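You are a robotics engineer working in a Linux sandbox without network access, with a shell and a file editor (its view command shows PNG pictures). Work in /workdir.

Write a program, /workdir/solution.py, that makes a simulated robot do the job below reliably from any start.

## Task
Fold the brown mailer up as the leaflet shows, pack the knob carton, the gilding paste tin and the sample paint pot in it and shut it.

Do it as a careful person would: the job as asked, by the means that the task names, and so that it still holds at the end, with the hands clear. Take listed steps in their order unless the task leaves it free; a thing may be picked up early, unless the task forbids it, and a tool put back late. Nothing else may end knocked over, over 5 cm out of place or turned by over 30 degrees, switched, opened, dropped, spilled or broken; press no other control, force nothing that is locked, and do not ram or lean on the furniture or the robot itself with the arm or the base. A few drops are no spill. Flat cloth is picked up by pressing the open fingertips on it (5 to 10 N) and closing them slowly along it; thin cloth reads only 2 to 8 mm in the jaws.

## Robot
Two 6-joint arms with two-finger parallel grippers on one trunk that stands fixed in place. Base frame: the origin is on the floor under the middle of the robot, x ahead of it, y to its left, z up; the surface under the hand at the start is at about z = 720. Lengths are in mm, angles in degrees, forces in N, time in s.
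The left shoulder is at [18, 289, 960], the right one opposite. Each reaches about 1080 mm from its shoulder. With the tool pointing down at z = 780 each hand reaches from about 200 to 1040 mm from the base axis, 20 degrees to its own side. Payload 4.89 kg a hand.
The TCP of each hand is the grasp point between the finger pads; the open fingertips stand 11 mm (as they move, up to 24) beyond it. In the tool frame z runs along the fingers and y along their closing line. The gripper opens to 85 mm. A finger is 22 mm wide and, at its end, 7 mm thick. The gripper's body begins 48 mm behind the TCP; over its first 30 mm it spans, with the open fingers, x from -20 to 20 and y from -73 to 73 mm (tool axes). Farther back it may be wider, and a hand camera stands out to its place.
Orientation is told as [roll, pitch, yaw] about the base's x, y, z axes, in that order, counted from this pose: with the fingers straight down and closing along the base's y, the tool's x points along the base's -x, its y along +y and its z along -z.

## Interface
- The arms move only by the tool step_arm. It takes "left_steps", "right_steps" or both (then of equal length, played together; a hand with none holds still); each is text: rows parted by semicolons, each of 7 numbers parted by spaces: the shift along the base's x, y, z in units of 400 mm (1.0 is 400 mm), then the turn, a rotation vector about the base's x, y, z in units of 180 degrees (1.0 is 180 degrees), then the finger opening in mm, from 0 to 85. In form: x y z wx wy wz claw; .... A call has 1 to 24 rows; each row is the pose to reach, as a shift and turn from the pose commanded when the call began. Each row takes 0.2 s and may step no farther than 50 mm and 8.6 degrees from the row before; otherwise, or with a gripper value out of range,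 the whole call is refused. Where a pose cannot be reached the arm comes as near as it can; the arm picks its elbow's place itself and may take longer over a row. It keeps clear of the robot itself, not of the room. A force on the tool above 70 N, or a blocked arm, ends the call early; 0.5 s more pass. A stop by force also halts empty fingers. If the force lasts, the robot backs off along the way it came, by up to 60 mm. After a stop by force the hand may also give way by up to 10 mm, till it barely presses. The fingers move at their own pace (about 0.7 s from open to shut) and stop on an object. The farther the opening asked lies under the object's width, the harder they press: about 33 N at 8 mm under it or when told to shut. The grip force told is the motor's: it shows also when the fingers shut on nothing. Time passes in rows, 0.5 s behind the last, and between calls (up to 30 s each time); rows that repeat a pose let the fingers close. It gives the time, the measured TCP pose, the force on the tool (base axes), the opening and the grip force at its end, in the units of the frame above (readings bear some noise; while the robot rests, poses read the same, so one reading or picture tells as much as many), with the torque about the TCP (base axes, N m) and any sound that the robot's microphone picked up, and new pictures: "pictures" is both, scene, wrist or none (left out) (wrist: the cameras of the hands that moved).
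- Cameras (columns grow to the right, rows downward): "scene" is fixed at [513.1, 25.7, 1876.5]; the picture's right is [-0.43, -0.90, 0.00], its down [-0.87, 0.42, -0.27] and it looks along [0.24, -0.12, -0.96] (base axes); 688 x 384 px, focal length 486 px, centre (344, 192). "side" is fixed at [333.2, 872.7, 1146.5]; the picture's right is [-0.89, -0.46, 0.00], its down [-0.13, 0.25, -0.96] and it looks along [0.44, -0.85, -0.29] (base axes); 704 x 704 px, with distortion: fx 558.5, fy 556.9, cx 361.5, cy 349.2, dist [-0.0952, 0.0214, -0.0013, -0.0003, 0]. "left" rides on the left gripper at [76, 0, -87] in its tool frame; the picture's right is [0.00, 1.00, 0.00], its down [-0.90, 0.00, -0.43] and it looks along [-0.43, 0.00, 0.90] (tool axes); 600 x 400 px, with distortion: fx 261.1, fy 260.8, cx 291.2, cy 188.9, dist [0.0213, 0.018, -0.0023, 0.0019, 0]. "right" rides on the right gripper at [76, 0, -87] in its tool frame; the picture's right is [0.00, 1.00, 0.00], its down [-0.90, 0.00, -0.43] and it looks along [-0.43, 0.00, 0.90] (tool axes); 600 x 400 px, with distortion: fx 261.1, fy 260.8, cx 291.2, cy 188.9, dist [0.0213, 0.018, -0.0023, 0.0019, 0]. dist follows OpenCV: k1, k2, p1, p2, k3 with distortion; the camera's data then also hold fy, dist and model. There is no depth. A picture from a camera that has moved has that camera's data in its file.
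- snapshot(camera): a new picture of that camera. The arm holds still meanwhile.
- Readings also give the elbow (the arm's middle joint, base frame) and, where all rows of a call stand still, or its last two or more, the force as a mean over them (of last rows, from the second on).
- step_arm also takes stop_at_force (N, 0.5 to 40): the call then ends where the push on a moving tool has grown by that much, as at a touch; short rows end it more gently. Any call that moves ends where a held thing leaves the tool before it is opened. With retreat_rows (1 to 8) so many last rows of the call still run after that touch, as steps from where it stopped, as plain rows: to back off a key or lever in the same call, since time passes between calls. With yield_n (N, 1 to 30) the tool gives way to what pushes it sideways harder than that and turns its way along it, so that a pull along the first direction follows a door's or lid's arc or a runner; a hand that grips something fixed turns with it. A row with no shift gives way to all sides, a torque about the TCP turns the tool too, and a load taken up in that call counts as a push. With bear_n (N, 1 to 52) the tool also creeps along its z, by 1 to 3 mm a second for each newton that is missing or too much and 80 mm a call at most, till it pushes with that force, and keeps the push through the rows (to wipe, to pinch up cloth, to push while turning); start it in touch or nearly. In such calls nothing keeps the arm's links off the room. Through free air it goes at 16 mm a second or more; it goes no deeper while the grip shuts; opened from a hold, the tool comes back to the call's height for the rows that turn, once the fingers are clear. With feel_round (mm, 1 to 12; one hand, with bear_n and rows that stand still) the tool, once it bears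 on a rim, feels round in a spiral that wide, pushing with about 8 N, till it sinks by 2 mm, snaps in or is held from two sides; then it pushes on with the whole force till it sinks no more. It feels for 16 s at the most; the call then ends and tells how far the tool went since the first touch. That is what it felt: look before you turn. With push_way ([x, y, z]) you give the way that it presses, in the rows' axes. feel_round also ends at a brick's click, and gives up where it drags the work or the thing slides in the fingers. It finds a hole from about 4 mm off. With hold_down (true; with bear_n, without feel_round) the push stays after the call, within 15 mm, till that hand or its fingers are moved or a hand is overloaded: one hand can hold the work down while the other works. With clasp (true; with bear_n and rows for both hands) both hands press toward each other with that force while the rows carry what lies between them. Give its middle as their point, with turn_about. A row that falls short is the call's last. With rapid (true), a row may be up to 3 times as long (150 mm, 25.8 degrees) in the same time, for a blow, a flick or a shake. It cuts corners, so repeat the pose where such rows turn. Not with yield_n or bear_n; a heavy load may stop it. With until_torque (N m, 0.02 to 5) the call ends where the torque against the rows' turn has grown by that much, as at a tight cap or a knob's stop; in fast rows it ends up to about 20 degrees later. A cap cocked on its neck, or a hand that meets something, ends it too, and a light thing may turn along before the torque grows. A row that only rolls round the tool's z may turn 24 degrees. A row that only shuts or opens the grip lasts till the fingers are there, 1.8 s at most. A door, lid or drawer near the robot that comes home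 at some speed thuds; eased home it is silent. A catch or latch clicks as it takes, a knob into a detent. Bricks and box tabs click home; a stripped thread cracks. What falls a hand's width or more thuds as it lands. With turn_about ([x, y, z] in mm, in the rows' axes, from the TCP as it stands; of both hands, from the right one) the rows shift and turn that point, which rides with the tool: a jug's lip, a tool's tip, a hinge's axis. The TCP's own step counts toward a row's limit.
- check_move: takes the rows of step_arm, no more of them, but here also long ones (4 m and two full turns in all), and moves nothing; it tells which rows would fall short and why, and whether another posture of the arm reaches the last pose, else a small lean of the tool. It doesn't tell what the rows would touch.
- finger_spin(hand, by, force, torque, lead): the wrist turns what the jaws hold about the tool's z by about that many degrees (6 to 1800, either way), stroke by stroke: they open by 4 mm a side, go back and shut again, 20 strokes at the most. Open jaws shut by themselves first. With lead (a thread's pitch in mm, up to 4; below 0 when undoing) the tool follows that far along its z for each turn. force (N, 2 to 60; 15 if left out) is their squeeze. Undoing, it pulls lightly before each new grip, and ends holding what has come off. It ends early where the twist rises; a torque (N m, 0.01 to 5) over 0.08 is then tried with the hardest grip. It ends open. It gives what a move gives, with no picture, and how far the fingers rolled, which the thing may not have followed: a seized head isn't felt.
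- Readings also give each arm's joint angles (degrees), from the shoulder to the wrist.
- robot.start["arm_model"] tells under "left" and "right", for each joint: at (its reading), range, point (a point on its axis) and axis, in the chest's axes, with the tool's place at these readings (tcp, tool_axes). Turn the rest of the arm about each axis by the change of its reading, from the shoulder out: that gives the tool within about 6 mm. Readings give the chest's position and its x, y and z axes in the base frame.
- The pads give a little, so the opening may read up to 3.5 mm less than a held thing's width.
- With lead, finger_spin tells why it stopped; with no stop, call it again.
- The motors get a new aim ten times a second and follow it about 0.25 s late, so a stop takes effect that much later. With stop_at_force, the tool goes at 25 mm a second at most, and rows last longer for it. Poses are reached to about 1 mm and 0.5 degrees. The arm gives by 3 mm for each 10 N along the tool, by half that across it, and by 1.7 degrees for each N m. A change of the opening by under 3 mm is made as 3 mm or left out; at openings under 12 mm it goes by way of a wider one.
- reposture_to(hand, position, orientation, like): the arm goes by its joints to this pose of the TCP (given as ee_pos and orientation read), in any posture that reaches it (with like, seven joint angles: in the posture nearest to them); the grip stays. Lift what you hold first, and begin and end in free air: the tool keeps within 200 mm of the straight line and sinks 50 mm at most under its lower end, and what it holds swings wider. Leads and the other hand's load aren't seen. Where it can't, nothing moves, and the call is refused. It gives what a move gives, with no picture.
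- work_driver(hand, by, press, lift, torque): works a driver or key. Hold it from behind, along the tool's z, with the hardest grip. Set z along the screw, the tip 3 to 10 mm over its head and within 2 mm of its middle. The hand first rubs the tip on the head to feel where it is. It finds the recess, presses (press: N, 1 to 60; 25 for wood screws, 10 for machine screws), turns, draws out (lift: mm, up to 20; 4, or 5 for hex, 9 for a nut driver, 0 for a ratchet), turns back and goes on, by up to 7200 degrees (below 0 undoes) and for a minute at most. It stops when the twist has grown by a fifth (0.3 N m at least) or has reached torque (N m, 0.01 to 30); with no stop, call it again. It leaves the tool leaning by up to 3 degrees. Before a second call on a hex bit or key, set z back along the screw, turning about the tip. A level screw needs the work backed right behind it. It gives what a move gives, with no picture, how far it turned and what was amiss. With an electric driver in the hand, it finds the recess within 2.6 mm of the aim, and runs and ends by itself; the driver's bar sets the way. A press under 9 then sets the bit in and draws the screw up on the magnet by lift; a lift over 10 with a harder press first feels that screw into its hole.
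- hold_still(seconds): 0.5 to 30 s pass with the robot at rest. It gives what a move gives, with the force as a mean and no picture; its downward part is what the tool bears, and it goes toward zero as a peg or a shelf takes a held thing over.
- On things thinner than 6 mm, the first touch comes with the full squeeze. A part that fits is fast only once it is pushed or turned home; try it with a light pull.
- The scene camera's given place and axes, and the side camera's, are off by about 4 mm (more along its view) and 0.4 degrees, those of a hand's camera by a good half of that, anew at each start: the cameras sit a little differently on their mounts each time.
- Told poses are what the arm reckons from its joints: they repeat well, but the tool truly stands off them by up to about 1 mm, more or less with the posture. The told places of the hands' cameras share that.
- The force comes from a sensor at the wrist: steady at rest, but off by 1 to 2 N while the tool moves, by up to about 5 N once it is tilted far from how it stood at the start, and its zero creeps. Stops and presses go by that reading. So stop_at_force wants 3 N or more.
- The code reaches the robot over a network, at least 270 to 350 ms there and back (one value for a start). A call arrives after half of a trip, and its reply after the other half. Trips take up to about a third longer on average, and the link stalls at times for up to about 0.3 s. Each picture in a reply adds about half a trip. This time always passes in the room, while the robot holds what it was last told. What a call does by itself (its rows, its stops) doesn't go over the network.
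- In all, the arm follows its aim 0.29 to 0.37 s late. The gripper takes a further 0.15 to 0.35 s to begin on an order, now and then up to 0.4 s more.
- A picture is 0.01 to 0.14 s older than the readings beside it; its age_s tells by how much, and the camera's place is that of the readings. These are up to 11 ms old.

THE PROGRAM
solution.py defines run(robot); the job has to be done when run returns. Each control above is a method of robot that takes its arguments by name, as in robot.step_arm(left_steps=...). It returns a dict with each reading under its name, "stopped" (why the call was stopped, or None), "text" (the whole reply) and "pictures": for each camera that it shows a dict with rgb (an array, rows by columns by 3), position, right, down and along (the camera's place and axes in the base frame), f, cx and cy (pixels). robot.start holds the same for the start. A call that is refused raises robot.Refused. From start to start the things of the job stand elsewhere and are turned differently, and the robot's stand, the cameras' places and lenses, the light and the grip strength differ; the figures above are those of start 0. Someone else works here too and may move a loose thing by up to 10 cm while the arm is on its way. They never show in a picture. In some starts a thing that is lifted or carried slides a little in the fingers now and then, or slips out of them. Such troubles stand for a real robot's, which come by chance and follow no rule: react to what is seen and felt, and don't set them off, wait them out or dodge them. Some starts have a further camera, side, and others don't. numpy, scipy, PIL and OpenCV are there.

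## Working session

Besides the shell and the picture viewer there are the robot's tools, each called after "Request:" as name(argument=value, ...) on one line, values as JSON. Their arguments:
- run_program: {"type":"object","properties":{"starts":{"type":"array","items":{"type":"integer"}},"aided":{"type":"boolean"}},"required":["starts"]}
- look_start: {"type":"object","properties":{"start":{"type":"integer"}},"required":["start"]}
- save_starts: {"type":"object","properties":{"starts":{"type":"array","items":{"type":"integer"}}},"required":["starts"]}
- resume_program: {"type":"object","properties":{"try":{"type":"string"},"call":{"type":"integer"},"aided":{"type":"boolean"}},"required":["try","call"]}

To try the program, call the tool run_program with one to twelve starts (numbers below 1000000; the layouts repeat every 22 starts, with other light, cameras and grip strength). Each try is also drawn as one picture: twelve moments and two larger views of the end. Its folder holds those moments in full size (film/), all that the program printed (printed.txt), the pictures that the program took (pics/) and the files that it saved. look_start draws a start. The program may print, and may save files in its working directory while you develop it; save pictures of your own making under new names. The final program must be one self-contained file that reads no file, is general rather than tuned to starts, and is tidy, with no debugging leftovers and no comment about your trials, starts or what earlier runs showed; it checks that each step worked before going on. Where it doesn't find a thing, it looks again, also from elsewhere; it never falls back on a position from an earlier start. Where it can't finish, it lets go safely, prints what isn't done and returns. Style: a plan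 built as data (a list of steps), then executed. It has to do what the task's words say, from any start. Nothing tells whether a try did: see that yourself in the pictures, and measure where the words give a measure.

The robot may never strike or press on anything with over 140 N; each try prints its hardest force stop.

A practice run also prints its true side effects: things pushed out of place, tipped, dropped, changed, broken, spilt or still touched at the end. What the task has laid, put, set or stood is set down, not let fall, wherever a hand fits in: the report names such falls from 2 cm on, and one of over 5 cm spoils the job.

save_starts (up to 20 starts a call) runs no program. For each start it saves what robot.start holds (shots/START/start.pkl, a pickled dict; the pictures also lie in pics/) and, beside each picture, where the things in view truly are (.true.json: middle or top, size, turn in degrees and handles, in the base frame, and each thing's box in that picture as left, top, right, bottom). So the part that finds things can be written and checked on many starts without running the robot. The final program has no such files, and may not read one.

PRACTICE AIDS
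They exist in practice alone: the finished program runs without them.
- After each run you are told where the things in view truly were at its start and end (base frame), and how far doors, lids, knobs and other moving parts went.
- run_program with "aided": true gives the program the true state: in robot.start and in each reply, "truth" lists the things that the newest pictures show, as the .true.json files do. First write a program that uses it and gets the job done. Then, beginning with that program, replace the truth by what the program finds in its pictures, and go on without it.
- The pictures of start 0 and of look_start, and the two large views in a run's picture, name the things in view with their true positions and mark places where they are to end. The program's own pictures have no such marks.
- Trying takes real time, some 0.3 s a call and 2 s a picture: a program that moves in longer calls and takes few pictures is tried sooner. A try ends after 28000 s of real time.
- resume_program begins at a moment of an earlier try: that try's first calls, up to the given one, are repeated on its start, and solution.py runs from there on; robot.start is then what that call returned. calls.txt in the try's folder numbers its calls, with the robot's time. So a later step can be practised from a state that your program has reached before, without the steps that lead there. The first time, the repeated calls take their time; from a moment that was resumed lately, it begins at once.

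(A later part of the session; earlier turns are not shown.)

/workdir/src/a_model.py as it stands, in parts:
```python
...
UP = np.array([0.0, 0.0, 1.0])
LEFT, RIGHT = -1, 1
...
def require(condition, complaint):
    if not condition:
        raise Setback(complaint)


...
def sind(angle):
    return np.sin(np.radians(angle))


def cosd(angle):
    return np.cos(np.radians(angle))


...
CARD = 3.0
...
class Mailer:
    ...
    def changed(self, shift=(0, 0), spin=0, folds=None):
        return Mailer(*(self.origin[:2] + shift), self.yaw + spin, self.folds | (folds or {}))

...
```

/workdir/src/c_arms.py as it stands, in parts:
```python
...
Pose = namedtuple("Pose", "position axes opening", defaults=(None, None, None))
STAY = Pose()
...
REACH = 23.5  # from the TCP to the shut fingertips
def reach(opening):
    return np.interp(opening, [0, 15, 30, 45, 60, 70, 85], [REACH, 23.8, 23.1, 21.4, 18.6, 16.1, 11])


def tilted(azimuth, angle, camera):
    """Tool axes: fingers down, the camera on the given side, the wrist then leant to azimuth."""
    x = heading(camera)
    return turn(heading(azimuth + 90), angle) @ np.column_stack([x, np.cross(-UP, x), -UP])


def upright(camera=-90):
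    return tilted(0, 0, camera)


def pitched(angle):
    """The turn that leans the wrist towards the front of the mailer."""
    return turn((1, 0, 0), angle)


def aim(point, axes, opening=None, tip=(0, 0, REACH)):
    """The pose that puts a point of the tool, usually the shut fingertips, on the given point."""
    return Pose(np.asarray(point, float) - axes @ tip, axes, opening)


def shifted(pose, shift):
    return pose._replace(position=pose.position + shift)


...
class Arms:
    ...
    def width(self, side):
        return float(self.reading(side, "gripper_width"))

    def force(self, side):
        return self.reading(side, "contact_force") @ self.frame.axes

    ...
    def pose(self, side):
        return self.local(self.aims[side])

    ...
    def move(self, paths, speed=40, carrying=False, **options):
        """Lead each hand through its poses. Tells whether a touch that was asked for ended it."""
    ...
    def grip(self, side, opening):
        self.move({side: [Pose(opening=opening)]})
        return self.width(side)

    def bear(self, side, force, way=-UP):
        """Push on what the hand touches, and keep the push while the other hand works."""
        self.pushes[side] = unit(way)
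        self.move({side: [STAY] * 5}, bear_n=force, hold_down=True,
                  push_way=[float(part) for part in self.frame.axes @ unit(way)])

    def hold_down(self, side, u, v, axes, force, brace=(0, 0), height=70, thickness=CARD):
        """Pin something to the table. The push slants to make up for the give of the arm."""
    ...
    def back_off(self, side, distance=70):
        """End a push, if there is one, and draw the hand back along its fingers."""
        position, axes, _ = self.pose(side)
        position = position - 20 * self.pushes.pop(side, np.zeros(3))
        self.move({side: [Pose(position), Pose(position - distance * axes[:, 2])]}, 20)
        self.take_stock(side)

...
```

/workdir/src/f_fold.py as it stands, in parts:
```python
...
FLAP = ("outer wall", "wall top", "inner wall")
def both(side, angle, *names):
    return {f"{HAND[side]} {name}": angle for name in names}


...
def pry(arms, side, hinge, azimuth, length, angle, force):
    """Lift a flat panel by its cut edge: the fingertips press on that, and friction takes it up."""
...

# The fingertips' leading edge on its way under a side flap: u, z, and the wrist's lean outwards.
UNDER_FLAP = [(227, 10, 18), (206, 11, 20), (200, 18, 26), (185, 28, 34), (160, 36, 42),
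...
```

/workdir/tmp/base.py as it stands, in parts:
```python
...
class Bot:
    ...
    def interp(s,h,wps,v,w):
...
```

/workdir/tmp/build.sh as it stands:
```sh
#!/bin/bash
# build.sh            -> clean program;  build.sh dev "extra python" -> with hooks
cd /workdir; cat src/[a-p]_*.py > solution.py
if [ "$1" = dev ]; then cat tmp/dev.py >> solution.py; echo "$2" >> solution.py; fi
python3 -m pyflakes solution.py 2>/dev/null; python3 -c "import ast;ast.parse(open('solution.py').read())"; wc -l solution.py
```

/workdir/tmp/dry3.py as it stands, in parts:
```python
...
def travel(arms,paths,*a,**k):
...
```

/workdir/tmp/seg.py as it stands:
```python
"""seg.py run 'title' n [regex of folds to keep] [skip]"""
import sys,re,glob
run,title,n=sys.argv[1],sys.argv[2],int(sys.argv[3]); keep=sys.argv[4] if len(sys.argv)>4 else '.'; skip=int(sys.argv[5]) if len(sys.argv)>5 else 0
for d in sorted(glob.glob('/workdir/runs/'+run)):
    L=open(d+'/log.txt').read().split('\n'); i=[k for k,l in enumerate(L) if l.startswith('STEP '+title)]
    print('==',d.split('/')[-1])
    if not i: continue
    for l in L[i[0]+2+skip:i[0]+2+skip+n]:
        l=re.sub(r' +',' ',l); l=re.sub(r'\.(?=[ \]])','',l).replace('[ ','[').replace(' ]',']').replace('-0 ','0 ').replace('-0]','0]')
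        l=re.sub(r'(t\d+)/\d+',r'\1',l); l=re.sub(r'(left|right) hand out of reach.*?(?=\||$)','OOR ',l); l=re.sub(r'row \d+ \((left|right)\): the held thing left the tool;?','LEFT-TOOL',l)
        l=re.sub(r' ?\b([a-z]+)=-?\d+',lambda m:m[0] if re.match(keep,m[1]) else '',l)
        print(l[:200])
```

```bash
cd /workdir; cp -r src tmp/src_058; python3 - <<'E'
p='src/f_fold.py'; s=open(p).read()
a=s.index("# The fingertips' leading edge on its way under a side flap")
new='''def caging(side, outer, inner, along, opening):
    """The fingers round the inner wall of a side flap, so far along it from its crease.

    Outer and inner wall rise at the given angles, and the latter lies on the lower finger.
    """
    def rising(angle):
        return np.array([side * cosd(angle), 0, sind(angle)])

    tip = (side * 93.3, 0, CARD / 2) + 64.7 * rising(outer) + along * rising(inner)
    return aim(tip + 4 * rising(inner - 90), tilted(0, side * (90 - max(inner, 40)), -90), opening,
               (0, -side * opening / 2, reach(opening)))


def raise_flap(job, side):
    """Lift the long side flap off the table and crease it at the base."""
    arms, azimuth = job.arms, 90 - 90 * side
    outer, top, inner = (job.mailer.folds[name] for name in both(side, 0, *FLAP))
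    arms.hold_down(-side, -side * 20, 0, tilted(azimuth + 180, 5, -90), 40,
                   brace=(side * 0.15, 0), height=100)
    inner += outer + top
    if inner < 12:
        pry(arms, side, (side * 154.6, 0), azimuth, 58.9, 55, 17)
        outer, inner = 0, 23
    beside, inner = caging(side, outer, inner - 11, 68, 40), max(inner, 40)
    arms.travel({side: [shifted(beside, 70 * UP), beside]})
    arms.move({side: [caging(side, outer, inner, 16, opening) for opening in (40, 30, 20, 9, 9, 9)]}, 10)
    arms.move({side: [caging(side, angle, np.interp(angle, [outer, 90], [inner, 90]), 16, 9)
                      for angle in np.linspace(outer, 99, 12)] + [STAY] * 2}, 12)
    arms.travel({side: [caging(side, 80, 85, 16, 9), caging(side, 60, 75, 16, 30),
                        caging(side, 50, 70, 100, 30)]}, 20)
    arms.back_off(-side, 100)


def hold_ears(arms, side):
    """Stand front and back wall upright by pressing down on the tops of their ears.

    Gives the pose in which the fingers just rest there.
    """
    def on_ears(wall):
        slant, lean = wall - 50, np.interp(wall, [72, 88], [0, 10])
        opening = min(85, 2 * (52 - 61.5 * sind(slant)))
        v = (56.5 - 54.5 * sind(slant)) * sind(lean) / max(np.tan(np.radians(slant)), 0.3)
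        u = np.interp(wall, [62, 82], [95, 88])
        return aim((side * u, v, CARD / 2 + 54.5 * cosd(slant)),
                   tilted(-90, lean, 90 - 90 * side), opening, (0, 0, reach(opening)))

    start = on_ears(55)
    arms.travel({side: [shifted(start, 90 * UP)._replace(opening=85), Pose(start.position + 14 * UP)]})
    zero = arms.force(side)
    path = [on_ears(wall) for wall in (55, 55, 58, 62, 66, 70, 74, 78, 82, 86, 90, 92, 92)]
    arms.move({side: [shifted(pose, -2 * UP) for pose in path for _ in range(2)]
               + [shifted(path[-1], -16 * UP), STAY]}, 4)
    require((arms.force(side) - zero)[2] > 26, "the fingers slipped off the ears")
    return path[-1]


def over_wall(u, z, opening, pitch=15):
    return aim((u, 0, z), pitched(pitch) @ upright(), opening)


def hold_wall(arms, side):
    """Hold the tray down by its finished side wall."""
    arms.travel({side: [over_wall(side * 90, 100, 36), over_wall(side * 90, 24, 36)]})
    require(5 < arms.grip(side, 0) < 16, "the side wall is not between the fingers")
    arms.bear(side, 25)


def release_wall(arms, side):
    arms.pushes.pop(side)
    arms.grip(side, 36)


# The fingertips' leading edge on its way under a raised flap: u, z, and the wrist's lean outwards.
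UNDER_FLAP = [(200, 18, 26), (185, 28, 34), (160, 36, 42), (135, 44, 45), (112, 51, 40), (96, 52, 30)]
# The inner fingertip's u, v and z, the opening, and the wrist's lean outwards and to the front.
CREASE = [(107, 0, 52, 0, 25, 15), (103, 0, 68, 0, 18, 15), (100, 0, 75, 0, 10, 15),
          (89, 0, 73, 0, 3, 15), (86, 0, 68, 0, 0, 15), (83, 0, 62, 0, 0, 15), (82, 0, 58, 0, 0, 15),
          (78, 0, 62, 0, 0, 15), (68, 10, 69, 0, 0, 26), (58, 25, 70, 50, 0, 38)]
ROLL = [(50, 25, 60, 52, 0, 38), (50, 25, 50, 52, 0, 38), (54, 25, 40, 48, 0, 38),
        (62, 25, 31, 38, 0, 38)]
CLOSE = [(70, 25, 27, 28, 0, 38), (78, 25, 25, 20, 0, 38), (85, 25, 24, 10, 0, 38)]


def roll_wall(job, side):
    """Roll the flap over the ears and down inside, then click its tabs in with the palm."""
    def under_flap(u, z, lean):
        azimuth = 90 - 90 * side
        return aim((side * u, 0, z), pitched(15 * (u < 120)) @ tilted(azimuth, lean, azimuth), 0,
                   (-11, 0, REACH))

    def astride(u, v, z, opening, lean, pitch):
        return aim((side * u, v, z), pitched(pitch) @ tilted(0, side * lean, -90), opening,
                   (0, side * opening / 2, reach(opening)))

    def stepwise(rows):
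        arms.move({side: [pose for row in rows for pose in (astride(*row), STAY, STAY)]}, 8)

    def press_ears(depth):
        if side == LEFT:
            arms.move({RIGHT: [shifted(on_ears, -depth * UP), STAY]}, 4)

    arms, clicks = job.arms, job.arms.clicks
    on_ears = (hold_ears if side == LEFT else hold_wall)(arms, -side)
    arms.travel({side: [under_flap(230, 90, 18), under_flap(*UNDER_FLAP[0])]})
    arms.move({side: [under_flap(*row) for row in UNDER_FLAP]}, 14)
    arms.move({side: [astride(*row) for row in CREASE] + [STAY] * 3}, 8)
    press_ears(-2)
    stepwise(ROLL)
    press_ears(10)
    stepwise(CLOSE)
    require(arms.width(side) < 14, "the inner wall has not come down")
    arms.move({side: [shifted(arms.pose(side), -18 * UP), STAY]}, 3)
    arms.travel({side: [astride(72, 25, 24, 36, 0, 38), STAY, STAY]})
    arms.back_off(side)
    press_ears(-10)
    if side == RIGHT:
        release_wall(arms, LEFT)
    arms.back_off(-side)
    require(arms.clicks > clicks, "the tabs have not clicked in")
    job.mailer = job.mailer.changed(folds=both(side, 90, *FLAP, "front ear", "back ear"))
'''
open(p,'w').write(s[:a]+new)
E
tmp/build.sh; python3 tmp/dry3.py 6 | grep -v "low': 71" | cut -c1-200 | head -30; cat tmp/dry3.py | head -50
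```

```text
1287 solution.py
raise the right flap t=5 n=2
!!! call 3 {'gap': -41}
!!! call 6 {'gap': -4}
!!! call 16 {'gap': 16}
raise the left flap t=56 n=21
!!! call 35 {'gap': 16}
roll the left wall in t=107 n=40
!!! call 47 {'gap': 18}
   travel 53 {(-1, 'low'): (-4, [-90, 11, 42], [8, 22, 20]), (-1, 'lwt'): (3, [-90, 11, 42], [8, 44, -28]), (-1, 'liw'): (0, [-90, 11, 42], [8, 61, -74])}
roll the right wall in t=163 n=59
   travel 70 {(1, 'row'): (-4, [90, 11, 42], [8, -22, 20]), (1, 'rwt'): (3, [90, 11, 42], [8, -44, -28]), (1, 'riw'): (0, [90, 11, 42], [8, -61, -74])}
pack the knob carton t=207 n=76
pack the gilding paste tin t=243 n=90
pack the sample paint pot t=277 n=104
fold the lid's wings and tuck t=311 n=118
   travel 132 {(1, 'rlw'): (-2, [144, 58, 161], [8, 4, 21])}
shut the lid t=368 n=138
407.70000000000033 151
import sys; sys.path.insert(0,'tmp')
from dry2 import *
ab=lambda n:{'tuck':'tf'}.get(n,''.join(w[0] for w in n.replace('wing','lid wing').split()))
m=M2(0); job=Job(m); S=G['STATION']; job.mailer=job.arms.frame=S.changed(); job.arms.travel({-1:[G['parked'](-1)]}); job.arms.travel({1:[Pose((0,0,300),G['upright'](),0)]})
def look(job,expected=None,lookouts=G['FROM_ABOVE']):
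    job.mailer=job.mailer.changed(folds=expected or {}); job.park(); job.arms.travel({1:[lookouts[0]]}); job.arms.travel({1:[G['parked'](1)]})
Job.look=look
class V:
    card=None
    def project(s,p): return p
    def sample(s,*a): return [1]
Job.view_from=lambda job,pose:(job.arms.travel({1:[pose]}),V())[1]
TR=truth(int(sys.argv[2]) if len(sys.argv)>2 else 0)
def top(view,top,floor,*a):
    t=TR[[g.name for g in G['GOODS'] if g.top==top][0]]; return G['Sighting'](1,np.array([*t['centre'][:2],729.]),t['yaw']+90)
G['find_top']=top
class B: inv=staticmethod(lambda p:S.local(p))
tr=G['Arms'].travel
def travel(arms,paths,*a,**k):
    n0=len(m.log); tr(arms,paths,*a,**k); worst={}
    A={ab(n):v for n,v in job.mailer.folds.items()}
    for n,l in m.log[n0:]:
        for side in paths:
            (p,R),g,q=l[G['HAND'][side]]; Sp,H=panel.spheres(B,p,R,g)
            for k_,(d,i) in panel.dist(Sp,A).items():
                if d<4 and d<worst.get((side,k_),(99,))[0]: worst[side,k_]=(round(d),tuple(S.local(p).round()),tuple(H[i,:3].round()))
    if worst: print('   travel',m.n,{k:(v[0],[int(x) for x in v[1]],[int(x) for x in v[2]]) for k,v in worst.items()})
G['Arms'].travel=travel
for i,step in enumerate(G['PLAN'][1:],1):
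    if i<int(sys.argv[1]):
        if step.check.__class__.__name__=='function': job.mailer=job.mailer.changed(folds=step.check.__closure__[0].cell_contents)
        continue
    print(step.title,'t=%.0f n=%d'%(m.t,m.n)); step.action(job); step.check(job)
print(m.t,m.n)
```

```bash
cd /workdir; sed -i 's/tilted(azimuth + 180, 5, -90), 40,/tilted(azimuth + 180, 9, -90), 40,/' src/f_fold.py; python3 tmp/seg.py '058_start116' "fold the lid's" 70 'l$|t$|tf|llw|rlw|lw|rw|l=' 10 | grep -v snapshot | cut -c1-170 | head -60; tmp/build.sh dev "TRIES=2"
```

```text
== 058_start116
234 t628 r [68.8 56.5 129.4] F[3 1 0] w8.4/5 | [0.7 2.1] 0.9 lwt=92 lw=172 rwt=92 rw=172
235 t634 r [68.7 56.5 129.4] F[3 1 0] w8.4/4 | [0.7 2.1] 0.9 lwt=92 lw=172 rwt=92 rw=172
236 t637 r [138.4 54.4 127.5] F[0 0 0] w49.9/0 | [0.6 2.3] 0.6 lwt=92 lw=172 rwt=92 rw=102
237 t641 r [-4.9 77.5 228.8] F[0 0 0] w0.0/24 | [0.9 2.2] 0.5 lwt=92 lw=172 rw=102
238 t644 r [-4.4 22.9 186.7] F[0 2 6] w0.0/24 | [0.9 2.2] 0.5 l=4 t=101 lwt=92 lw=172 rwt=92 rw=102
239 t648 r [200 32.1 262.8] F[0 1 0] w0.0/25 | [0.7 2.3] 0.8 t=51 lwt=92 lw=172 rw=102
240 t650 l [-138.9 54.7 127.2] F[0 0 -2] w50.5/0 | [3.5 8.1] -2.4 t=51 lwt=92 lw=104 rw=102
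241 t656 l [-259.9 -39.3 169.9] F[-1 0 0] w0.0/23 r [260.4 -39.5 169.8] F[-1 1 0] w0.0/24 | [3.5 8] -2.5 lwt=92 lw=104 rwt=92 rw=102
242 t658 r [0.2 -20 249.6] F[0 1 0] w0.0/24 | [3.5 8.1] -2.4 t=51 lwt=92 lw=104 rwt=92 rw=102
244 t662 r [260.1 -39.8 170.1] F[0 0 0] w0.0/25 | [0.7 1.4] -0.1 lwt=92 lw=104 rwt=92 rw=102
 LOOK look c244 [542.9 34.8] -93.3 share 0.95 lwt=81 lw=103 rwt=82 rw=102
 TRUE err [-0.7 -1.5] -0.01 t=51 lwt=92 lw=104 rwt=92 rw=102
## check failed: not folded far enough: tuck
## fold the lid's wings and tuck
245 t664 r [88.9 -5.6 51.5] F[-1 -3 10] w36.0/0 | [0.6 1.7] 0.0 l=7 t=51 rwt=92 rw=102
246 t665 r [89.1 -6.2 47.4] F[-1 -3 12] w36.0/0 | [0.3 3.1] -0.4 l=17 t=51 rwt=92 rw=101
247 t667 r [90 -6.4 46.3] F[-1 -4 11] w9.6/30 | [-0.3 4.3] -0.5 l=20 t=51 rwt=92 rw=99
248 t669 r [89.7 -7.1 44.6] F[3 -8 24] w9.6/30 | [-0.5 4.7] -0.8 l=21 t=51 rwt=92 rw=99
249 t674 l [-134.8 109.9 128.2] F[0 1 -1] w45.5/0 | [-0.6 5.4] -0.7 lwt=92 lw=103 rwt=92 rw=99
250 t680 l [-68.8 57 129.3] F[-2 3 -1] w11.6/16 | [0.4 4.8] 0.3 l=22 t=51 lwt=92 lw=172 rwt=92 rw=99
251 t682 l [-68.7 56.9 129.7] F[-2 3 -2] w11.3/27 | [0.3 4.3] 0.6 l=22 t=51 lwt=92 lw=172 rwt=92 rw=99
252 t683 r [89.6 -5 41.9] F[0 -3 23] w36.0/0 | [1 3.8] 1.7 l=25 t=51 lwt=92 lw=172 rwt=91 rw=101
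253 t685 r [91 -27 99.2] F[0 0 0] w36.5/0 | [3.5 1.3] 3.3 l=8 t=51 lwt=92 lw=172 rwt=91 rw=99
254 t687 r [229.9 -6 132.9] F[0 0 0] w45.2/0 | [3.9 1] 3.7 l=8 t=51 lwt=92 lw=172 rwt=91 rw=99
255 t693 r [135 109.9 128.3] F[1 0 0] w45.2/0 | [3.9 1] 3.7 l=8 t=51 lwt=92 lw=172 rwt=91 rw=99
256 t698 r [68.5 56.6 129.7] F[3 2 0] w8.4/8 | [0.8 -3] 0.3 l=6 t=51 lwt=92 lw=172 rwt=91 rw=172
257 t704 r [68.3 56.4 129.7] F[2 2 0] w8.4/7 | [0.8 -3] 0.3 l=6 t=51 lwt=92 lw=172 rwt=91 rw=172
258 t707 r [138.6 54.9 127.8] F[0 0 0] w49.9/0 | [0.9 -3.2] 0.5 l=6 t=51 lwt=92 lw=172 rwt=91 rw=103
259 t711 r [-5.5 77.3 228.4] F[0 0 0] w0.0/24 | [0.7 -2.9] 0.8 l=6 t=51 lwt=92 lw=172 rw=103
260 t714 r [-5 22.6 185.9] F[0 2 5] w0.0/24 | [0.9 -3] 0.8 l=8 t=101 lwt=92 lw=172 rwt=91 rw=103
261 t718 r [199.4 32.7 263.4] F[0 0 0] w0.0/24 | [0.7 -2.9] 0.8 l=6 t=54 lwt=92 lw=172 rw=103
262 t720 l [-138.2 54.8 127.4] F[0 1 -2] w49.9/0 | [0.1 11.1] -5.9 l=8 t=54 lwt=92 lw=104 rw=103
263 t726 l [-260 -39 169.6] F[-1 0 0] w0.0/24 r [260.1 -39.6 170.1] F[0 0 0] w0.0/24 | [0.1 11.1] -6.0 lwt=92 lw=104 rwt=91 rw=103
264 t729 r [0.6 -19.7 250.3] F[0 0 0] w0.0/24 | [0.1 11.1] -5.9 l=8 t=54 lwt=92 lw=104 rwt=91 rw=103
266 t734 r [259.8 -39.7 170.2] F[0 0 0] w0.0/24 | [0.5 1.2] -0.2 lwt=92 lw=104 rwt=91 rw=103
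 LOOK look c266 [552.9 34.7] -99.0 share 0.97 t=63 lwt=80 lw=104 rwt=80 rw=104
 TRUE err [-0.5 -1.3] 0.17 l=8 t=54 lwt=92 lw=104 rwt=91 rw=103
STEP shut the lid after call 266
## shut the lid
267 t740 l [-199.1 131 127.1] F[1 -1 0] w0.0/24 r [-5.5 69.5 265.6] F[0 0 0] w44.4/0 | [0.5 1.4] -0.1 l=8 t=54 lwt=92 lw=104 rwt=91 rw=103
268 t742 l [-14.4 88.9 42.2] F[2 -1 0] w0.0/24 r [-5.3 69.6 265.7] F[0 0 -1] w44.4/0 | [0.5 1.4] -0.1 l=8 t=54 lwt=92 lw=104 rw=103
269 t745 l [-14.6 80.7 41.5] F[2 -1 -1] w0.0/24 r [-5.3 45.1 191.8] F[1 -1 6] w35.7/1 | [0.2 -0.6] 0.0 l=14 t=60 lwt=92 lw=103 rw=103
270 t751 r [-5.5 -40.7 114.4] F[0 -8 5] w36.8/4 | [-0.1 2.2] 0.4 l=78 t=71 lwt=92 lw=103 rw=103
271 t753 r [-5.5 -44.4 98.4] F[-1 -14 8] w37.7/6 | [-0.1 5.2] -0.2 l=85 t=63 lwt=92 lw=103 rw=103
272 t758 r [-4.9 -42.5 87.5] F[1 -1 6] w0.0/20 | [-1 -15.2] 1.9 l=86 t=45 lwt=92 lw=103 rwt=91 rw=103
273 t760 r [-5 -42.5 87] F[1 -1 3] w0.0/20 row 4 (right): F changed by as much as was a | [-1 -15.2] 1.9 l=87 t=36 lwt=92 lw=103 rwt=91 rw=103
274 t761 r [-5 -42.4 121.4] F[0 0 0] w0.0/23 LEFT-TOOL | [-1 -15.2] 1.9 l=66 t=42 lwt=92 lw=103 rwt=91 rw=103
275 t763 r [-4.8 -42.4 156.7] F[0 0 0] w0.0/23 | [-0.8 -15.1] 1.7 l=52 t=42 lwt=92 lw=103 rw=103
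276 t764 l [-14.6 121.7 96.7] F[2 -2 0] w0.0/24 | [-1 -15.2] 1.9 l=52 t=42 lwt=92 lw=103 rwt=91 rw=103
277 t770 l [-259.6 16.4 166.2] F[0 -1 1] w0.0/24 r [259.9 -40.9 170.1] F[0 0 0] w0.0/23 | [-0.6 -15.1] 1.6 lwt=92 lw=103 rwt=91 rw=103
278 t772 l [-259.6 -39.1 169.6] F[-1 1 0] w0.0/24 r [259.9 -40.9 170.1] F[0 0 0] w0.0/23 | [-0.6 -15.1] 1.6 lwt=92 lw=103 rwt=91 rw=103
279 t774 r [200 20.3 130.3] F[1 0 0] w0.0/23 | [-0.6 -15.1] 1.6 l=52 t=42 lwt=92 lw=103 rwt=91 rw=103
281 t777 r [260.2 -39.2 170.4] F[0 0 0] w0.0/24 | [-0.5 -0.4] 0.2 lwt=92 lw=103 rwt=91 rw=103
 LOOK look c281 [538.4 37.1] -97.6 share 0.91 l=52 t=10 lwt=80 lw=106 rwt=80 rw=104
 TRUE err [0.5 0.4] -0.18 l=52 t=42 lwt=92 lw=103 rwt=91 rw=103
## check failed: the lid is not shut
## shut the lid
282 t783 l [-162.6 129.5 117.1] F[1 -1 0] w0.0/24 r [-4.9 -80.1 195.9] F[0 0 1] w47.6/0 | [-0.6 -0.4] 0.2 l=52 t=42 lwt=92 lw=103 rwt=91 rw=103
283 t786 l [-22.6 121.7 78.9] F[2 -1 0] w0.0/24 r [-4.8 -80.1 196] F[0 0 1] w47.6/0 OOR | [-0.8 -0.4] 0.3 l=52 t=42 lwt=92 lw=103 rwt=91 rw=103
1372 solution.py
```

Request:
run_program(starts=[112,113,114,115,117], aided=true)

```text
start 112: the program ran to its end; ended at 489 s after 184 calls; force stops 0; side effects: none; picture: runs/061_start112/film.png
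truly, at the start (base frame, mm): brown mailer middle [743.0, -99.0, 721.0], turned -105.0 degrees; knob carton middle [623.0, -421.0, 743.0], turned -82.0 degrees; brown mailer inside top [747.0, -100.0, 723.0], turned -105.0 degrees; gilding paste tin middle [707.0, -410.0, 739.0], turned -82.0 degrees; sample paint pot middle [791.0, -399.0, 745.0], turned -82.0 degrees; brown mailer front wall middle [660.0, -77.0, 722.0], turned to 0.0 degrees (shut 90.0, open 0.0); brown mailer left front ear middle [691.0, 33.0, 722.0], turned to -0.0 degrees (shut 90.0, open 0.0); order board middle [707.0, -410.0, 724.0], turned -82.0 degrees; brown mailer right front ear middle [632.0, -189.0, 722.0], turned to 0.0 degrees (shut 90.0, open 0.0); brown mailer right inner wall middle [695.0, -280.0, 722.0], turned to -0.0 degrees (shut 90.0, open 0.0); brown mailer right wall top middle [703.0, -249.0, 722.0], turned to -0.0 degrees (shut 90.0, open 0.0); brown mailer left outer wall middle [774.0, 19.0, 721.0], turned to -0.0 degrees (shut 90.0, open 0.0); brown mailer right outer wall middle [711.0, -218.0, 721.0], turned to 0.0 degrees (shut 90.0, open 0.0); brown mailer left wall top middle [783.0, 50.0, 721.0], turned to 0.0 degrees (shut 90.0, open 0.0); brown mailer left inner wall middle [791.0, 81.0, 721.0], turned to 0.0 degrees (shut 90.0, open 0.0); brown mailer back wall middle [826.0, -121.0, 722.0], turned to 0.2 degrees (shut 90.0, open 0.0)
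truly, at the end (base frame, mm): brown mailer middle [509.0, -39.0, 721.0], turned -92.0 degrees; knob carton middle [623.0, -421.0, 743.0], turned -82.0 degrees; brown mailer inside top [513.0, -40.0, 723.0], turned -92.0 degrees; gilding paste tin middle [707.0, -410.0, 739.0], turned -82.0 degrees; sample paint pot middle [791.0, -399.0, 745.0], turned -82.0 degrees; brown mailer right inner wall middle [502.0, -196.0, 788.0], turned to 20.9 degrees (shut 90.0, open 0.0); brown mailer right wall top middle [503.0, -180.0, 761.0], turned to 0.6 degrees (shut 90.0, open 0.0); brown mailer right lid wing middle [611.0, -147.0, 823.0], turned to -0.4 degrees (shut 90.0, open 0.0); brown mailer left wall top middle [514.0, 90.0, 770.0], turned to 52.5 degrees (shut 90.0, open 0.0); brown mailer right front ear middle [462.0, -130.0, 756.0], turned to 84.0 degrees (shut 90.0, open 0.0); brown mailer right outer wall middle [504.0, -155.0, 740.0], turned to 39.7 degrees (shut 90.0, open 0.0); brown mailer left inner wall middle [513.0, 63.0, 784.0], turned to 54.5 degrees (shut 90.0, open 0.0); brown mailer right back ear middle [551.0, -135.0, 757.0], turned to 82.3 degrees (shut 90.0, open 0.0); brown mailer left lid wing middle [620.0, 59.0, 824.0], turned to -0.3 degrees (shut 90.0, open 0.0); brown mailer left outer wall middle [513.0, 72.0, 744.0], turned to 50.2 degrees (shut 90.0, open 0.0); brown mailer left front ear middle [470.0, 55.0, 756.0], turned to 83.5 degrees (shut 90.0, open 0.0)
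truly, parts that move: brown mailer front wall turns from 90 (shut) to 0 (open) degrees: 0 at the start, 0 to 131.6 on the way, 70.5 at the end; brown mailer left front ear turns from 90 (shut) to 0 (open) degrees: -0 at the start, -0 to 164.7 on the way, 83.5 at the end; brown mailer right front ear turns from 90 (shut) to 0 (open) degrees: 0 at the start, 0 to 163.5 on the way, 84 at the end; brown mailer right inner wall turns from 90 (shut) to 0 (open) degrees: -0 at the start, -0 to 49.7 on the way, 20.9 at the end; brown mailer right wall top turns from 90 (shut) to 0 (open) degrees: -0 at the start, -1.3 to 6.8 on the way, 0.6 at the end; brown mailer left outer wall turns from 90 (shut) to 0 (open) degrees: -0 at the start, -0.1 to 93.5 on the way, 50.2 at the end; brown mailer right outer wall turns from 90 (shut) to 0 (open) degrees: 0 at the start, 0 to 92.6 on the way, 39.7 at the end; brown mailer left wall top turns from 90 (shut) to 0 (open) degrees: 0 at the start, -0.6 to 91.1 on the way, 52.5 at the end
lay the blank square
fold the front wall up
start the back wall's crease
fold the back wall up
fold the right ears in
fold the left ears in
raise the right flap
raise the left flap
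roll the left wall in
  setback: the tabs have not clicked in
  check failed: not folded far enough: front wall, back wall
roll the left wall in
  setback: the inner wall has not come down
  check failed: not folded far enough: left outer wall, front wall, back wall
Giving up (2 tries did not do it). Not done: roll the left wall in; roll the right wall in; pack the knob carton; pack the gilding paste tin; pack the sample paint pot; fold the lid's wings and tuck; shut the lid.
sim 489 real 872 calls 184

start 113: the program ran to its end; ended at 526 s after 198 calls; force stops 1, the hardest at 85 N; side effects: none; picture: runs/061_start113/film.png
truly, at the start (base frame, mm): brown mailer middle [692.0, -54.0, 721.0], turned -98.0 degrees; knob carton middle [873.0, -492.0, 743.0], turned 67.0 degrees; brown mailer inside top [696.0, -55.0, 723.0], turned -98.0 degrees; gilding paste tin middle [794.0, -460.0, 739.0], turned 67.0 degrees; sample paint pot middle [716.0, -427.0, 745.0], turned 67.0 degrees; brown mailer left front ear middle [624.0, 71.0, 721.0], turned to -0.0 degrees (shut 90.0, open 0.0); brown mailer front wall middle [607.0, -43.0, 721.0], turned to 0.0 degrees (shut 90.0, open 0.0); brown mailer left outer wall middle [708.0, 67.0, 721.0], turned to -0.0 degrees (shut 90.0, open 0.0); brown mailer left wall top middle [713.0, 99.0, 721.0], turned to 0.0 degrees (shut 90.0, open 0.0); brown mailer left inner wall middle [717.0, 131.0, 721.0], turned to 0.0 degrees (shut 90.0, open 0.0); brown mailer right front ear middle [593.0, -157.0, 721.0], turned to -0.0 degrees (shut 90.0, open 0.0); brown mailer left back ear middle [791.0, 48.0, 721.0], turned to 0.0 degrees (shut 90.0, open 0.0); order board middle [794.0, -460.0, 724.0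], turned 67.0 degrees; brown mailer right outer wall middle [675.0, -176.0, 721.0], turned to -0.0 degrees (shut 90.0, open 0.0); brown mailer back wall middle [777.0, -66.0, 721.0], turned to -0.0 degrees (shut 90.0, open 0.0); brown mailer right wall top middle [671.0, -208.0, 721.0], turned to 0.0 degrees (shut 90.0, open 0.0)
truly, at the end (base frame, mm): brown mailer middle [516.0, 1.0, 721.0], turned -88.0 degrees; knob carton middle [873.0, -492.0, 743.0], turned 67.0 degrees; brown mailer inside top [520.0, 1.0, 723.0], turned -88.0 degrees; gilding paste tin middle [794.0, -460.0, 739.0], turned 67.0 degrees; sample paint pot middle [716.0, -427.0, 745.0], turned 67.0 degrees; brown mailer left lid wing middle [573.0, 106.0, 835.0], turned to -1.2 degrees (shut 90.0, open 0.0); brown mailer right lid wing middle [578.0, -101.0, 835.0], turned to -1.4 degrees (shut 90.0, open 0.0); brown mailer left wall top middle [513.0, 91.0, 780.0], turned to 80.6 degrees (shut 90.0, open 0.0); brown mailer right wall top middle [519.0, -90.0, 780.0], turned to 85.5 degrees (shut 90.0, open 0.0); brown mailer left outer wall middle [513.0, 94.0, 751.0], turned to 89.6 degrees (shut 90.0, open 0.0); brown mailer left inner wall middle [514.0, 87.0, 752.0], turned to 98.6 degrees (shut 90.0, open 0.0); brown mailer right outer wall middle [519.0, -93.0, 751.0], turned to 89.5 degrees (shut 90.0, open 0.0); brown mailer left front ear middle [482.0, 90.0, 749.0], turned to 89.5 degrees (shut 90.0, open 0.0); brown mailer right front ear middle [487.0, -90.0, 749.0], turned to 89.5 degrees (shut 90.0, open 0.0); brown mailer left back ear middle [546.0, 92.0, 750.0], turned to 89.5 degrees (shut 90.0, open 0.0); brown mailer tuck flap middle [577.0, 2.0, 915.0], turned to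 0.0 degrees (shut 90.0, open 0.0)
truly, parts that move: brown mailer left front ear turns from 90 (shut) to 0 (open) degrees: -0 at the start, -0 to 165.7 on the way, 89.5 at the end; brown mailer front wall turns from 90 (shut) to 0 (open) degrees: 0 at the start, 0 to 132.3 on the way, 89.5 at the end; brown mailer left outer wall turns from 90 (shut) to 0 (open) degrees: -0 at the start, -0.1 to 93 on the way, 89.6 at the end; brown mailer left wall top turns from 90 (shut) to 0 (open) degrees: 0 at the start, -1.1 to 84.2 on the way, 80.6 at the end; brown mailer left inner wall turns from 90 (shut) to 0 (open) degrees: 0 at the start, 0 to 103 on the way, 98.6 at the end; brown mailer right front ear turns from 90 (shut) to 0 (open) degrees: -0 at the start, -0 to 163.4 on the way, 89.5 at the end; brown mailer left back ear turns from 90 (shut) to 0 (open) degrees: 0 at the start, -1.4 to 162.1 on the way, 89.5 at the end; brown mailer right outer wall turns from 90 (shut) to 0 (open) degrees: -0 at the start, -0 to 97.2 on the way, 89.5 at the end
lay the blank square
fold the front wall up
start the back wall's crease
fold the back wall up
fold the right ears in
fold the left ears in
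raise the right flap
raise the left flap
roll the left wall in
roll the right wall in
  setback: the inner wall has not come down
  check failed: a hand was stopped: stopped in row 5 (left hand): the force on the tool passed its limit at 85 N (the readings are from after the stop); the commanded pose is now the measured one
roll the right wall in
  setback: the tabs have not clicked in
  check failed: the wall is not locked
Giving up (2 tries did not do it). Not done: roll the right wall in; pack the knob carton; pack the gilding paste tin; pack the sample paint pot; fold the lid's wings and tuck; shut the lid.
sim 526 real 710 calls 198

start 114: the program ran to its end; ended at 427 s after 159 calls; force stops 0; side effects: none; picture: runs/061_start114/film.png
truly, at the start (base frame, mm): brown mailer middle [711.0, -16.0, 721.0], turned -94.0 degrees; knob carton middle [793.0, -467.0, 743.0], turned 73.0 degrees; brown mailer inside top [715.0, -17.0, 723.0], turned -94.0 degrees; gilding paste tin middle [712.0, -443.0, 739.0], turned 73.0 degrees; sample paint pot middle [630.0, -418.0, 745.0], turned 73.0 degrees; brown mailer left front ear middle [635.0, 104.0, 721.0], turned to -0.0 degrees (shut 90.0, open 0.0); brown mailer front wall middle [626.0, -10.0, 721.0], turned to 0.0 degrees (shut 90.0, open 0.0); brown mailer left outer wall middle [719.0, 106.0, 721.0], turned to -0.0 degrees (shut 90.0, open 0.0); brown mailer left wall top middle [722.0, 138.0, 721.0], turned to 0.0 degrees (shut 90.0, open 0.0); brown mailer left inner wall middle [724.0, 170.0, 721.0], turned to 0.0 degrees (shut 90.0, open 0.0); brown mailer left back ear middle [803.0, 92.0, 721.0], turned to 0.0 degrees (shut 90.0, open 0.0); brown mailer back wall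 middle [796.0, -23.0, 721.0], turned to -0.0 degrees (shut 90.0, open 0.0); brown mailer right front ear middle [618.0, -125.0, 721.0], turned to -0.0 degrees (shut 90.0, open 0.0); brown mailer right outer wall middle [702.0, -139.0, 721.0], turned to -0.0 degrees (shut 90.0, open 0.0); brown mailer right wall top middle [699.0, -171.0, 721.0], turned to 0.0 degrees (shut 90.0, open 0.0); brown mailer left lid wing middle [888.0, 74.0, 721.0], turned to 0.0 degrees (shut 90.0, open 0.0)
truly, at the end (base frame, mm): brown mailer middle [543.0, 5.0, 721.0], turned -89.0 degrees; knob carton middle [793.0, -467.0, 743.0], turned 73.0 degrees; brown mailer inside top [547.0, 5.0, 723.0], turned -89.0 degrees; gilding paste tin middle [712.0, -443.0, 739.0], turned 73.0 degrees; sample paint pot middle [630.0, -418.0, 745.0], turned 73.0 degrees; brown mailer left inner wall middle [539.0, 158.0, 792.0], turned to 17.3 degrees (shut 90.0, open 0.0); brown mailer right inner wall middle [546.0, -147.0, 793.0], turned to 19.4 degrees (shut 90.0, open 0.0); brown mailer left wall top middle [539.0, 142.0, 764.0], turned to 0.4 degrees (shut 90.0, open 0.0); brown mailer right wall top middle [546.0, -132.0, 765.0], turned to 0.2 degrees (shut 90.0, open 0.0); brown mailer left lid wing middle [647.0, 111.0, 824.0], turned to 0.3 degrees (shut 90.0, open 0.0); brown mailer right lid wing middle [652.0, -96.0, 823.0], turned to -0.7 degrees (shut 90.0, open 0.0); brown mailer left front ear middle [498.0, 96.0, 756.0], turned to 85.6 degrees (shut 90.0, open 0.0); brown mailer right front ear middle [503.0, -88.0, 756.0], turned to 84.5 degrees (shut 90.0, open 0.0); brown mailer left outer wall middle [540.0, 119.0, 742.0], turned to 43.9 degrees (shut 90.0, open 0.0); brown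 mailer right outer wall middle [545.0, -109.0, 742.0], turned to 44.8 degrees (shut 90.0, open 0.0); brown mailer left back ear middle [587.0, 98.0, 757.0], turned to 84.5 degrees (shut 90.0, open 0.0)
truly, parts that move: brown mailer left front ear turns from 90 (shut) to 0 (open) degrees: -0 at the start, -0 to 165.5 on the way, 85.6 at the end; brown mailer front wall turns from 90 (shut) to 0 (open) degrees: 0 at the start, 0 to 131.1 on the way, 70.6 at the end; brown mailer left outer wall turns from 90 (shut) to 0 (open) degrees: -0 at the start, -0.1 to 93.2 on the way, 43.9 at the end; brown mailer left wall top turns from 90 (shut) to 0 (open) degrees: 0 at the start, -1.2 to 13.6 on the way, 0.4 at the end; brown mailer left inner wall turns from 90 (shut) to 0 (open) degrees: 0 at the start, 0 to 44.6 on the way, 17.3 at the end; brown mailer left back ear turns from 90 (shut) to 0 (open) degrees: 0 at the start, -1.3 to 162.9 on the way, 84.5 at the end; brown mailer back wall turns from 90 (shut) to 0 (open) degrees: -0 at the start, -0 to 92.4 on the way, 64.2 at the end; brown mailer right front ear turns from 90 (shut) to 0 (open) degrees: -0 at the start, -0 to 163.2 on the way, 84.5 at the end
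lay the blank square
fold the front wall up
start the back wall's crease
fold the back wall up
fold the right ears in
fold the left ears in
raise the right flap
raise the left flap
roll the left wall in
  setback: the fingers slipped off the ears
  check failed: not folded far enough: left outer wall, front wall, back wall
roll the left wall in
  setback: the fingers slipped off the ears
  check failed: not folded far enough: left outer wall, front wall, back wall
Giving up (2 tries did not do it). Not done: roll the left wall in; roll the right wall in; pack the knob carton; pack the gilding paste tin; pack the sample paint pot; fold the lid's wings and tuck; shut the lid.
sim 426 real 515 calls 159

start 115: the program ran to its end; ended at 476 s after 172 calls; force stops 1, the hardest at 76 N; side effects: none; picture: runs/061_start115/film.png
truly, at the start (base frame, mm): brown mailer middle [692.0, -116.0, 721.0], turned -83.0 degrees; knob carton middle [680.0, -465.0, 743.0], turned -98.0 degrees; brown mailer inside top [696.0, -116.0, 723.0], turned -83.0 degrees; gilding paste tin middle [764.0, -477.0, 739.0], turned -98.0 degrees; sample paint pot middle [848.0, -489.0, 745.0], turned -98.0 degrees; brown mailer left front ear middle [595.0, -12.0, 721.0], turned to -0.0 degrees (shut 90.0, open 0.0); brown mailer left outer wall middle [678.0, 6.0, 721.0], turned to -0.0 degrees (shut 90.0, open 0.0); brown mailer left wall top middle [674.0, 38.0, 721.0], turned to 0.0 degrees (shut 90.0, open 0.0); brown mailer front wall middle [607.0, -126.0, 721.0], turned to 0.0 degrees (shut 90.0, open 0.0); brown mailer left inner wall middle [671.0, 69.0, 721.0], turned to 0.0 degrees (shut 90.0, open 0.0); brown mailer right front ear middle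 [621.0, -240.0, 721.0], turned to -0.0 degrees (shut 90.0, open 0.0); brown mailer left back ear middle [762.0, 7.0, 721.0], turned to 0.0 degrees (shut 90.0, open 0.0); brown mailer back wall middle [777.0, -106.0, 721.0], turned to -0.0 degrees (shut 90.0, open 0.0); brown mailer right inner wall middle [713.0, -302.0, 721.0], turned to 0.0 degrees (shut 90.0, open 0.0); brown mailer right wall top middle [710.0, -270.0, 721.0], turned to 0.0 degrees (shut 90.0, open 0.0); brown mailer right outer wall middle [706.0, -238.0, 721.0], turned to -0.0 degrees (shut 90.0, open 0.0)
truly, at the end (base frame, mm): brown mailer middle [536.0, 13.0, 721.0], turned -89.0 degrees; knob carton middle [680.0, -465.0, 743.0], turned -98.0 degrees; brown mailer inside top [540.0, 14.0, 723.0], turned -89.0 degrees; gilding paste tin middle [764.0, -477.0, 739.0], turned -98.0 degrees; sample paint pot middle [848.0, -489.0, 745.0], turned -98.0 degrees; brown mailer right inner wall middle [538.0, -143.0, 789.0], turned to 18.5 degrees (shut 90.0, open 0.0); brown mailer left wall top middle [535.0, 144.0, 769.0], turned to 42.3 degrees (shut 90.0, open 0.0); brown mailer left inner wall middle [535.0, 119.0, 786.0], turned to 60.2 degrees (shut 90.0, open 0.0); brown mailer right wall top middle [537.0, -126.0, 762.0], turned to 0.2 degrees (shut 90.0, open 0.0); brown mailer left lid wing middle [641.0, 118.0, 824.0], turned to -1.2 degrees (shut 90.0, open 0.0); brown mailer right lid wing middle [643.0, -89.0, 824.0], turned to -1.1 degrees (shut 90.0, open 0.0); brown mailer left front ear middle [493.0, 106.0, 756.0], turned to 82.8 degrees (shut 90.0, open 0.0); brown mailer left outer wall middle [535.0, 126.0, 744.0], turned to 49.6 degrees (shut 90.0, open 0.0); brown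 mailer right front ear middle [495.0, -79.0, 756.0], turned to 85.2 degrees (shut 90.0, open 0.0); brown mailer right outer wall middle [537.0, -102.0, 741.0], turned to 41.6 degrees (shut 90.0, open 0.0); brown mailer left back ear middle [581.0, 106.0, 757.0], turned to 84.7 degrees (shut 90.0, open 0.0)
truly, parts that move: brown mailer left front ear turns from 90 (shut) to 0 (open) degrees: -0 at the start, -0 to 163 on the way, 82.8 at the end; brown mailer left outer wall turns from 90 (shut) to 0 (open) degrees: -0 at the start, -0.1 to 98.2 on the way, 49.6 at the end; brown mailer left wall top turns from 90 (shut) to 0 (open) degrees: 0 at the start, -4.1 to 73.3 on the way, 42.3 at the end; brown mailer front wall turns from 90 (shut) to 0 (open) degrees: 0 at the start, 0 to 131.9 on the way, 71.4 at the end; brown mailer left inner wall turns from 90 (shut) to 0 (open) degrees: 0 at the start, -2.2 to 108.2 on the way, 60.2 at the end; brown mailer right front ear turns from 90 (shut) to 0 (open) degrees: -0 at the start, -0 to 164.1 on the way, 85.2 at the end; brown mailer left back ear turns from 90 (shut) to 0 (open) degrees: 0 at the start, -1.4 to 162.5 on the way, 84.7 at the end; brown mailer back wall turns from 90 (shut) to 0 (open) degrees: -0 at the start, -0 to 92.4 on the way, 80.9 at the end
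lay the blank square
fold the front wall up
start the back wall's crease
fold the back wall up
fold the right ears in
fold the left ears in
raise the right flap
raise the left flap
roll the left wall in
  setback: the tabs have not clicked in
  check failed: not folded far enough: front wall, back wall
roll the left wall in
  setback: a hand was stopped: stopped in row 15 (left hand): the force on the tool passed its limit at 76 N (the readings are from after the stop); the commanded pose is now the measured one
  check failed: not folded far enough: front wall, back wall
Giving up (2 tries did not do it). Not done: roll the left wall in; roll the right wall in; pack the knob carton; pack the gilding paste tin; pack the sample paint pot; fold the lid's wings and tuck; shut the lid.
sim 476 real 636 calls 172

start 117: the program ran to its end; ended at 784 s after 293 calls; force stops 0; side effects: none; picture: runs/061_start117/film.png
truly, at the start (base frame, mm): brown mailer middle [750.0, -121.0, 721.0], turned -68.0 degrees; knob carton middle [755.0, -556.0, 743.0], turned 19.0 degrees; brown mailer inside top [754.0, -120.0, 723.0], turned -68.0 degrees; gilding paste tin middle [728.0, -476.0, 739.0], turned 19.0 degrees; sample paint pot middle [700.0, -396.0, 745.0], turned 19.0 degrees; brown mailer left front ear middle [629.0, -46.0, 721.0], turned to -0.0 degrees (shut 90.0, open 0.0); brown mailer left wall top middle [692.0, 22.0, 721.0], turned to 0.0 degrees (shut 90.0, open 0.0); brown mailer left outer wall middle [704.0, -8.0, 721.0], turned to -0.0 degrees (shut 90.0, open 0.0); brown mailer left inner wall middle [680.0, 52.0, 721.0], turned to 0.0 degrees (shut 90.0, open 0.0); brown mailer front wall middle [671.0, -153.0, 721.0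], turned to 0.0 degrees (shut 90.0, open 0.0); brown mailer left back ear middle [785.0, 17.0, 721.0], turned to 0.0 degrees (shut 90.0, open 0.0); brown mailer right front ear middle [715.0, -259.0, 721.0], turned to -0.0 degrees (shut 90.0, open 0.0); brown mailer back wall middle [829.0, -89.0, 721.0], turned to -0.0 degrees (shut 90.0, open 0.0); order board middle [728.0, -476.0, 724.0], turned 19.0 degrees; brown mailer right outer wall middle [796.0, -235.0, 721.0], turned to -0.0 degrees (shut 90.0, open 0.0); brown mailer left lid wing middle [869.0, 38.0, 721.0], turned to 0.0 degrees (shut 90.0, open 0.0)
truly, at the end (base frame, mm): brown mailer middle [558.0, -10.0, 721.0], turned -91.0 degrees; knob carton middle [551.0, 20.0, 737.0], turned -89.0 degrees; brown mailer inside top [562.0, -10.0, 723.0], turned -91.0 degrees; gilding paste tin middle [582.0, -40.0, 733.0], turned -91.0 degrees; sample paint pot middle [530.0, -43.0, 740.0], turned 16.0 degrees; brown mailer right lid wing middle [593.0, -88.0, 836.0], turned to 103.3 degrees (shut 90.0, open 0.0); brown mailer left lid wing middle [597.0, 66.0, 836.0], turned to 103.6 degrees (shut 90.0, open 0.0); brown mailer right wall top middle [557.0, -100.0, 780.0], turned to 84.5 degrees (shut 90.0, open 0.0); brown mailer left wall top middle [560.0, 80.0, 780.0], turned to 79.8 degrees (shut 90.0, open 0.0); brown mailer right outer wall middle [556.0, -104.0, 751.0], turned to 89.5 degrees (shut 90.0, open 0.0); brown mailer right front ear middle [525.0, -100.0, 749.0], turned to 89.5 degrees (shut 90.0, open 0.0); brown mailer left front ear middle [529.0, 81.0, 749.0], turned to 89.5 degrees (shut 90.0, open 0.0); brown mailer left outer wall middle [561.0, 83.0, 751.0], turned to 89.6 degrees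 (shut 90.0, open 0.0); brown mailer right inner wall middle [557.0, -97.0, 752.0], turned to 94.8 degrees (shut 90.0, open 0.0); brown mailer left inner wall middle [560.0, 76.0, 752.0], turned to 99.4 degrees (shut 90.0, open 0.0); brown mailer tuck flap middle [597.0, -11.0, 905.0], turned to 52.4 degrees (shut 90.0, open 0.0)
truly, parts that move: brown mailer left front ear turns from 90 (shut) to 0 (open) degrees: -0 at the start, -0 to 165.3 on the way, 89.5 at the end; brown mailer left wall top turns from 90 (shut) to 0 (open) degrees: 0 at the start, -1.5 to 80.3 on the way, 79.8 at the end; brown mailer left outer wall turns from 90 (shut) to 0 (open) degrees: -0 at the start, -0 to 93.5 on the way, 89.6 at the end; brown mailer left inner wall turns from 90 (shut) to 0 (open) degrees: 0 at the start, 0 to 105.7 on the way, 99.4 at the end; brown mailer front wall turns from 90 (shut) to 0 (open) degrees: 0 at the start, 0 to 132.6 on the way, 89.5 at the end; brown mailer left back ear turns from 90 (shut) to 0 (open) degrees: 0 at the start, -1.4 to 161.3 on the way, 89.5 at the end; brown mailer right front ear turns from 90 (shut) to 0 (open) degrees: -0 at the start, -0 to 163.1 on the way, 89.5 at the end; brown mailer back wall turns from 90 (shut) to 0 (open) degrees: -0 at the start, -0 to 92.4 on the way, 90.1 at the end
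lay the blank square
fold the front wall up
start the back wall's crease
fold the back wall up
fold the right ears in
fold the left ears in
raise the right flap
raise the left flap
roll the left wall in
roll the right wall in
  setback: the inner wall has not come down
  check failed: the wall is not locked
roll the right wall in
pack the knob carton
pack the gilding paste tin
pack the sample paint pot
fold the lid's wings and tuck
  check failed: not folded far enough: tuck
fold the lid's wings and tuck
  check failed: not folded far enough: tuck
Giving up (2 tries did not do it). Not done: fold the lid's wings and tuck; shut the lid.
sim 784 real 1032 calls 293
```

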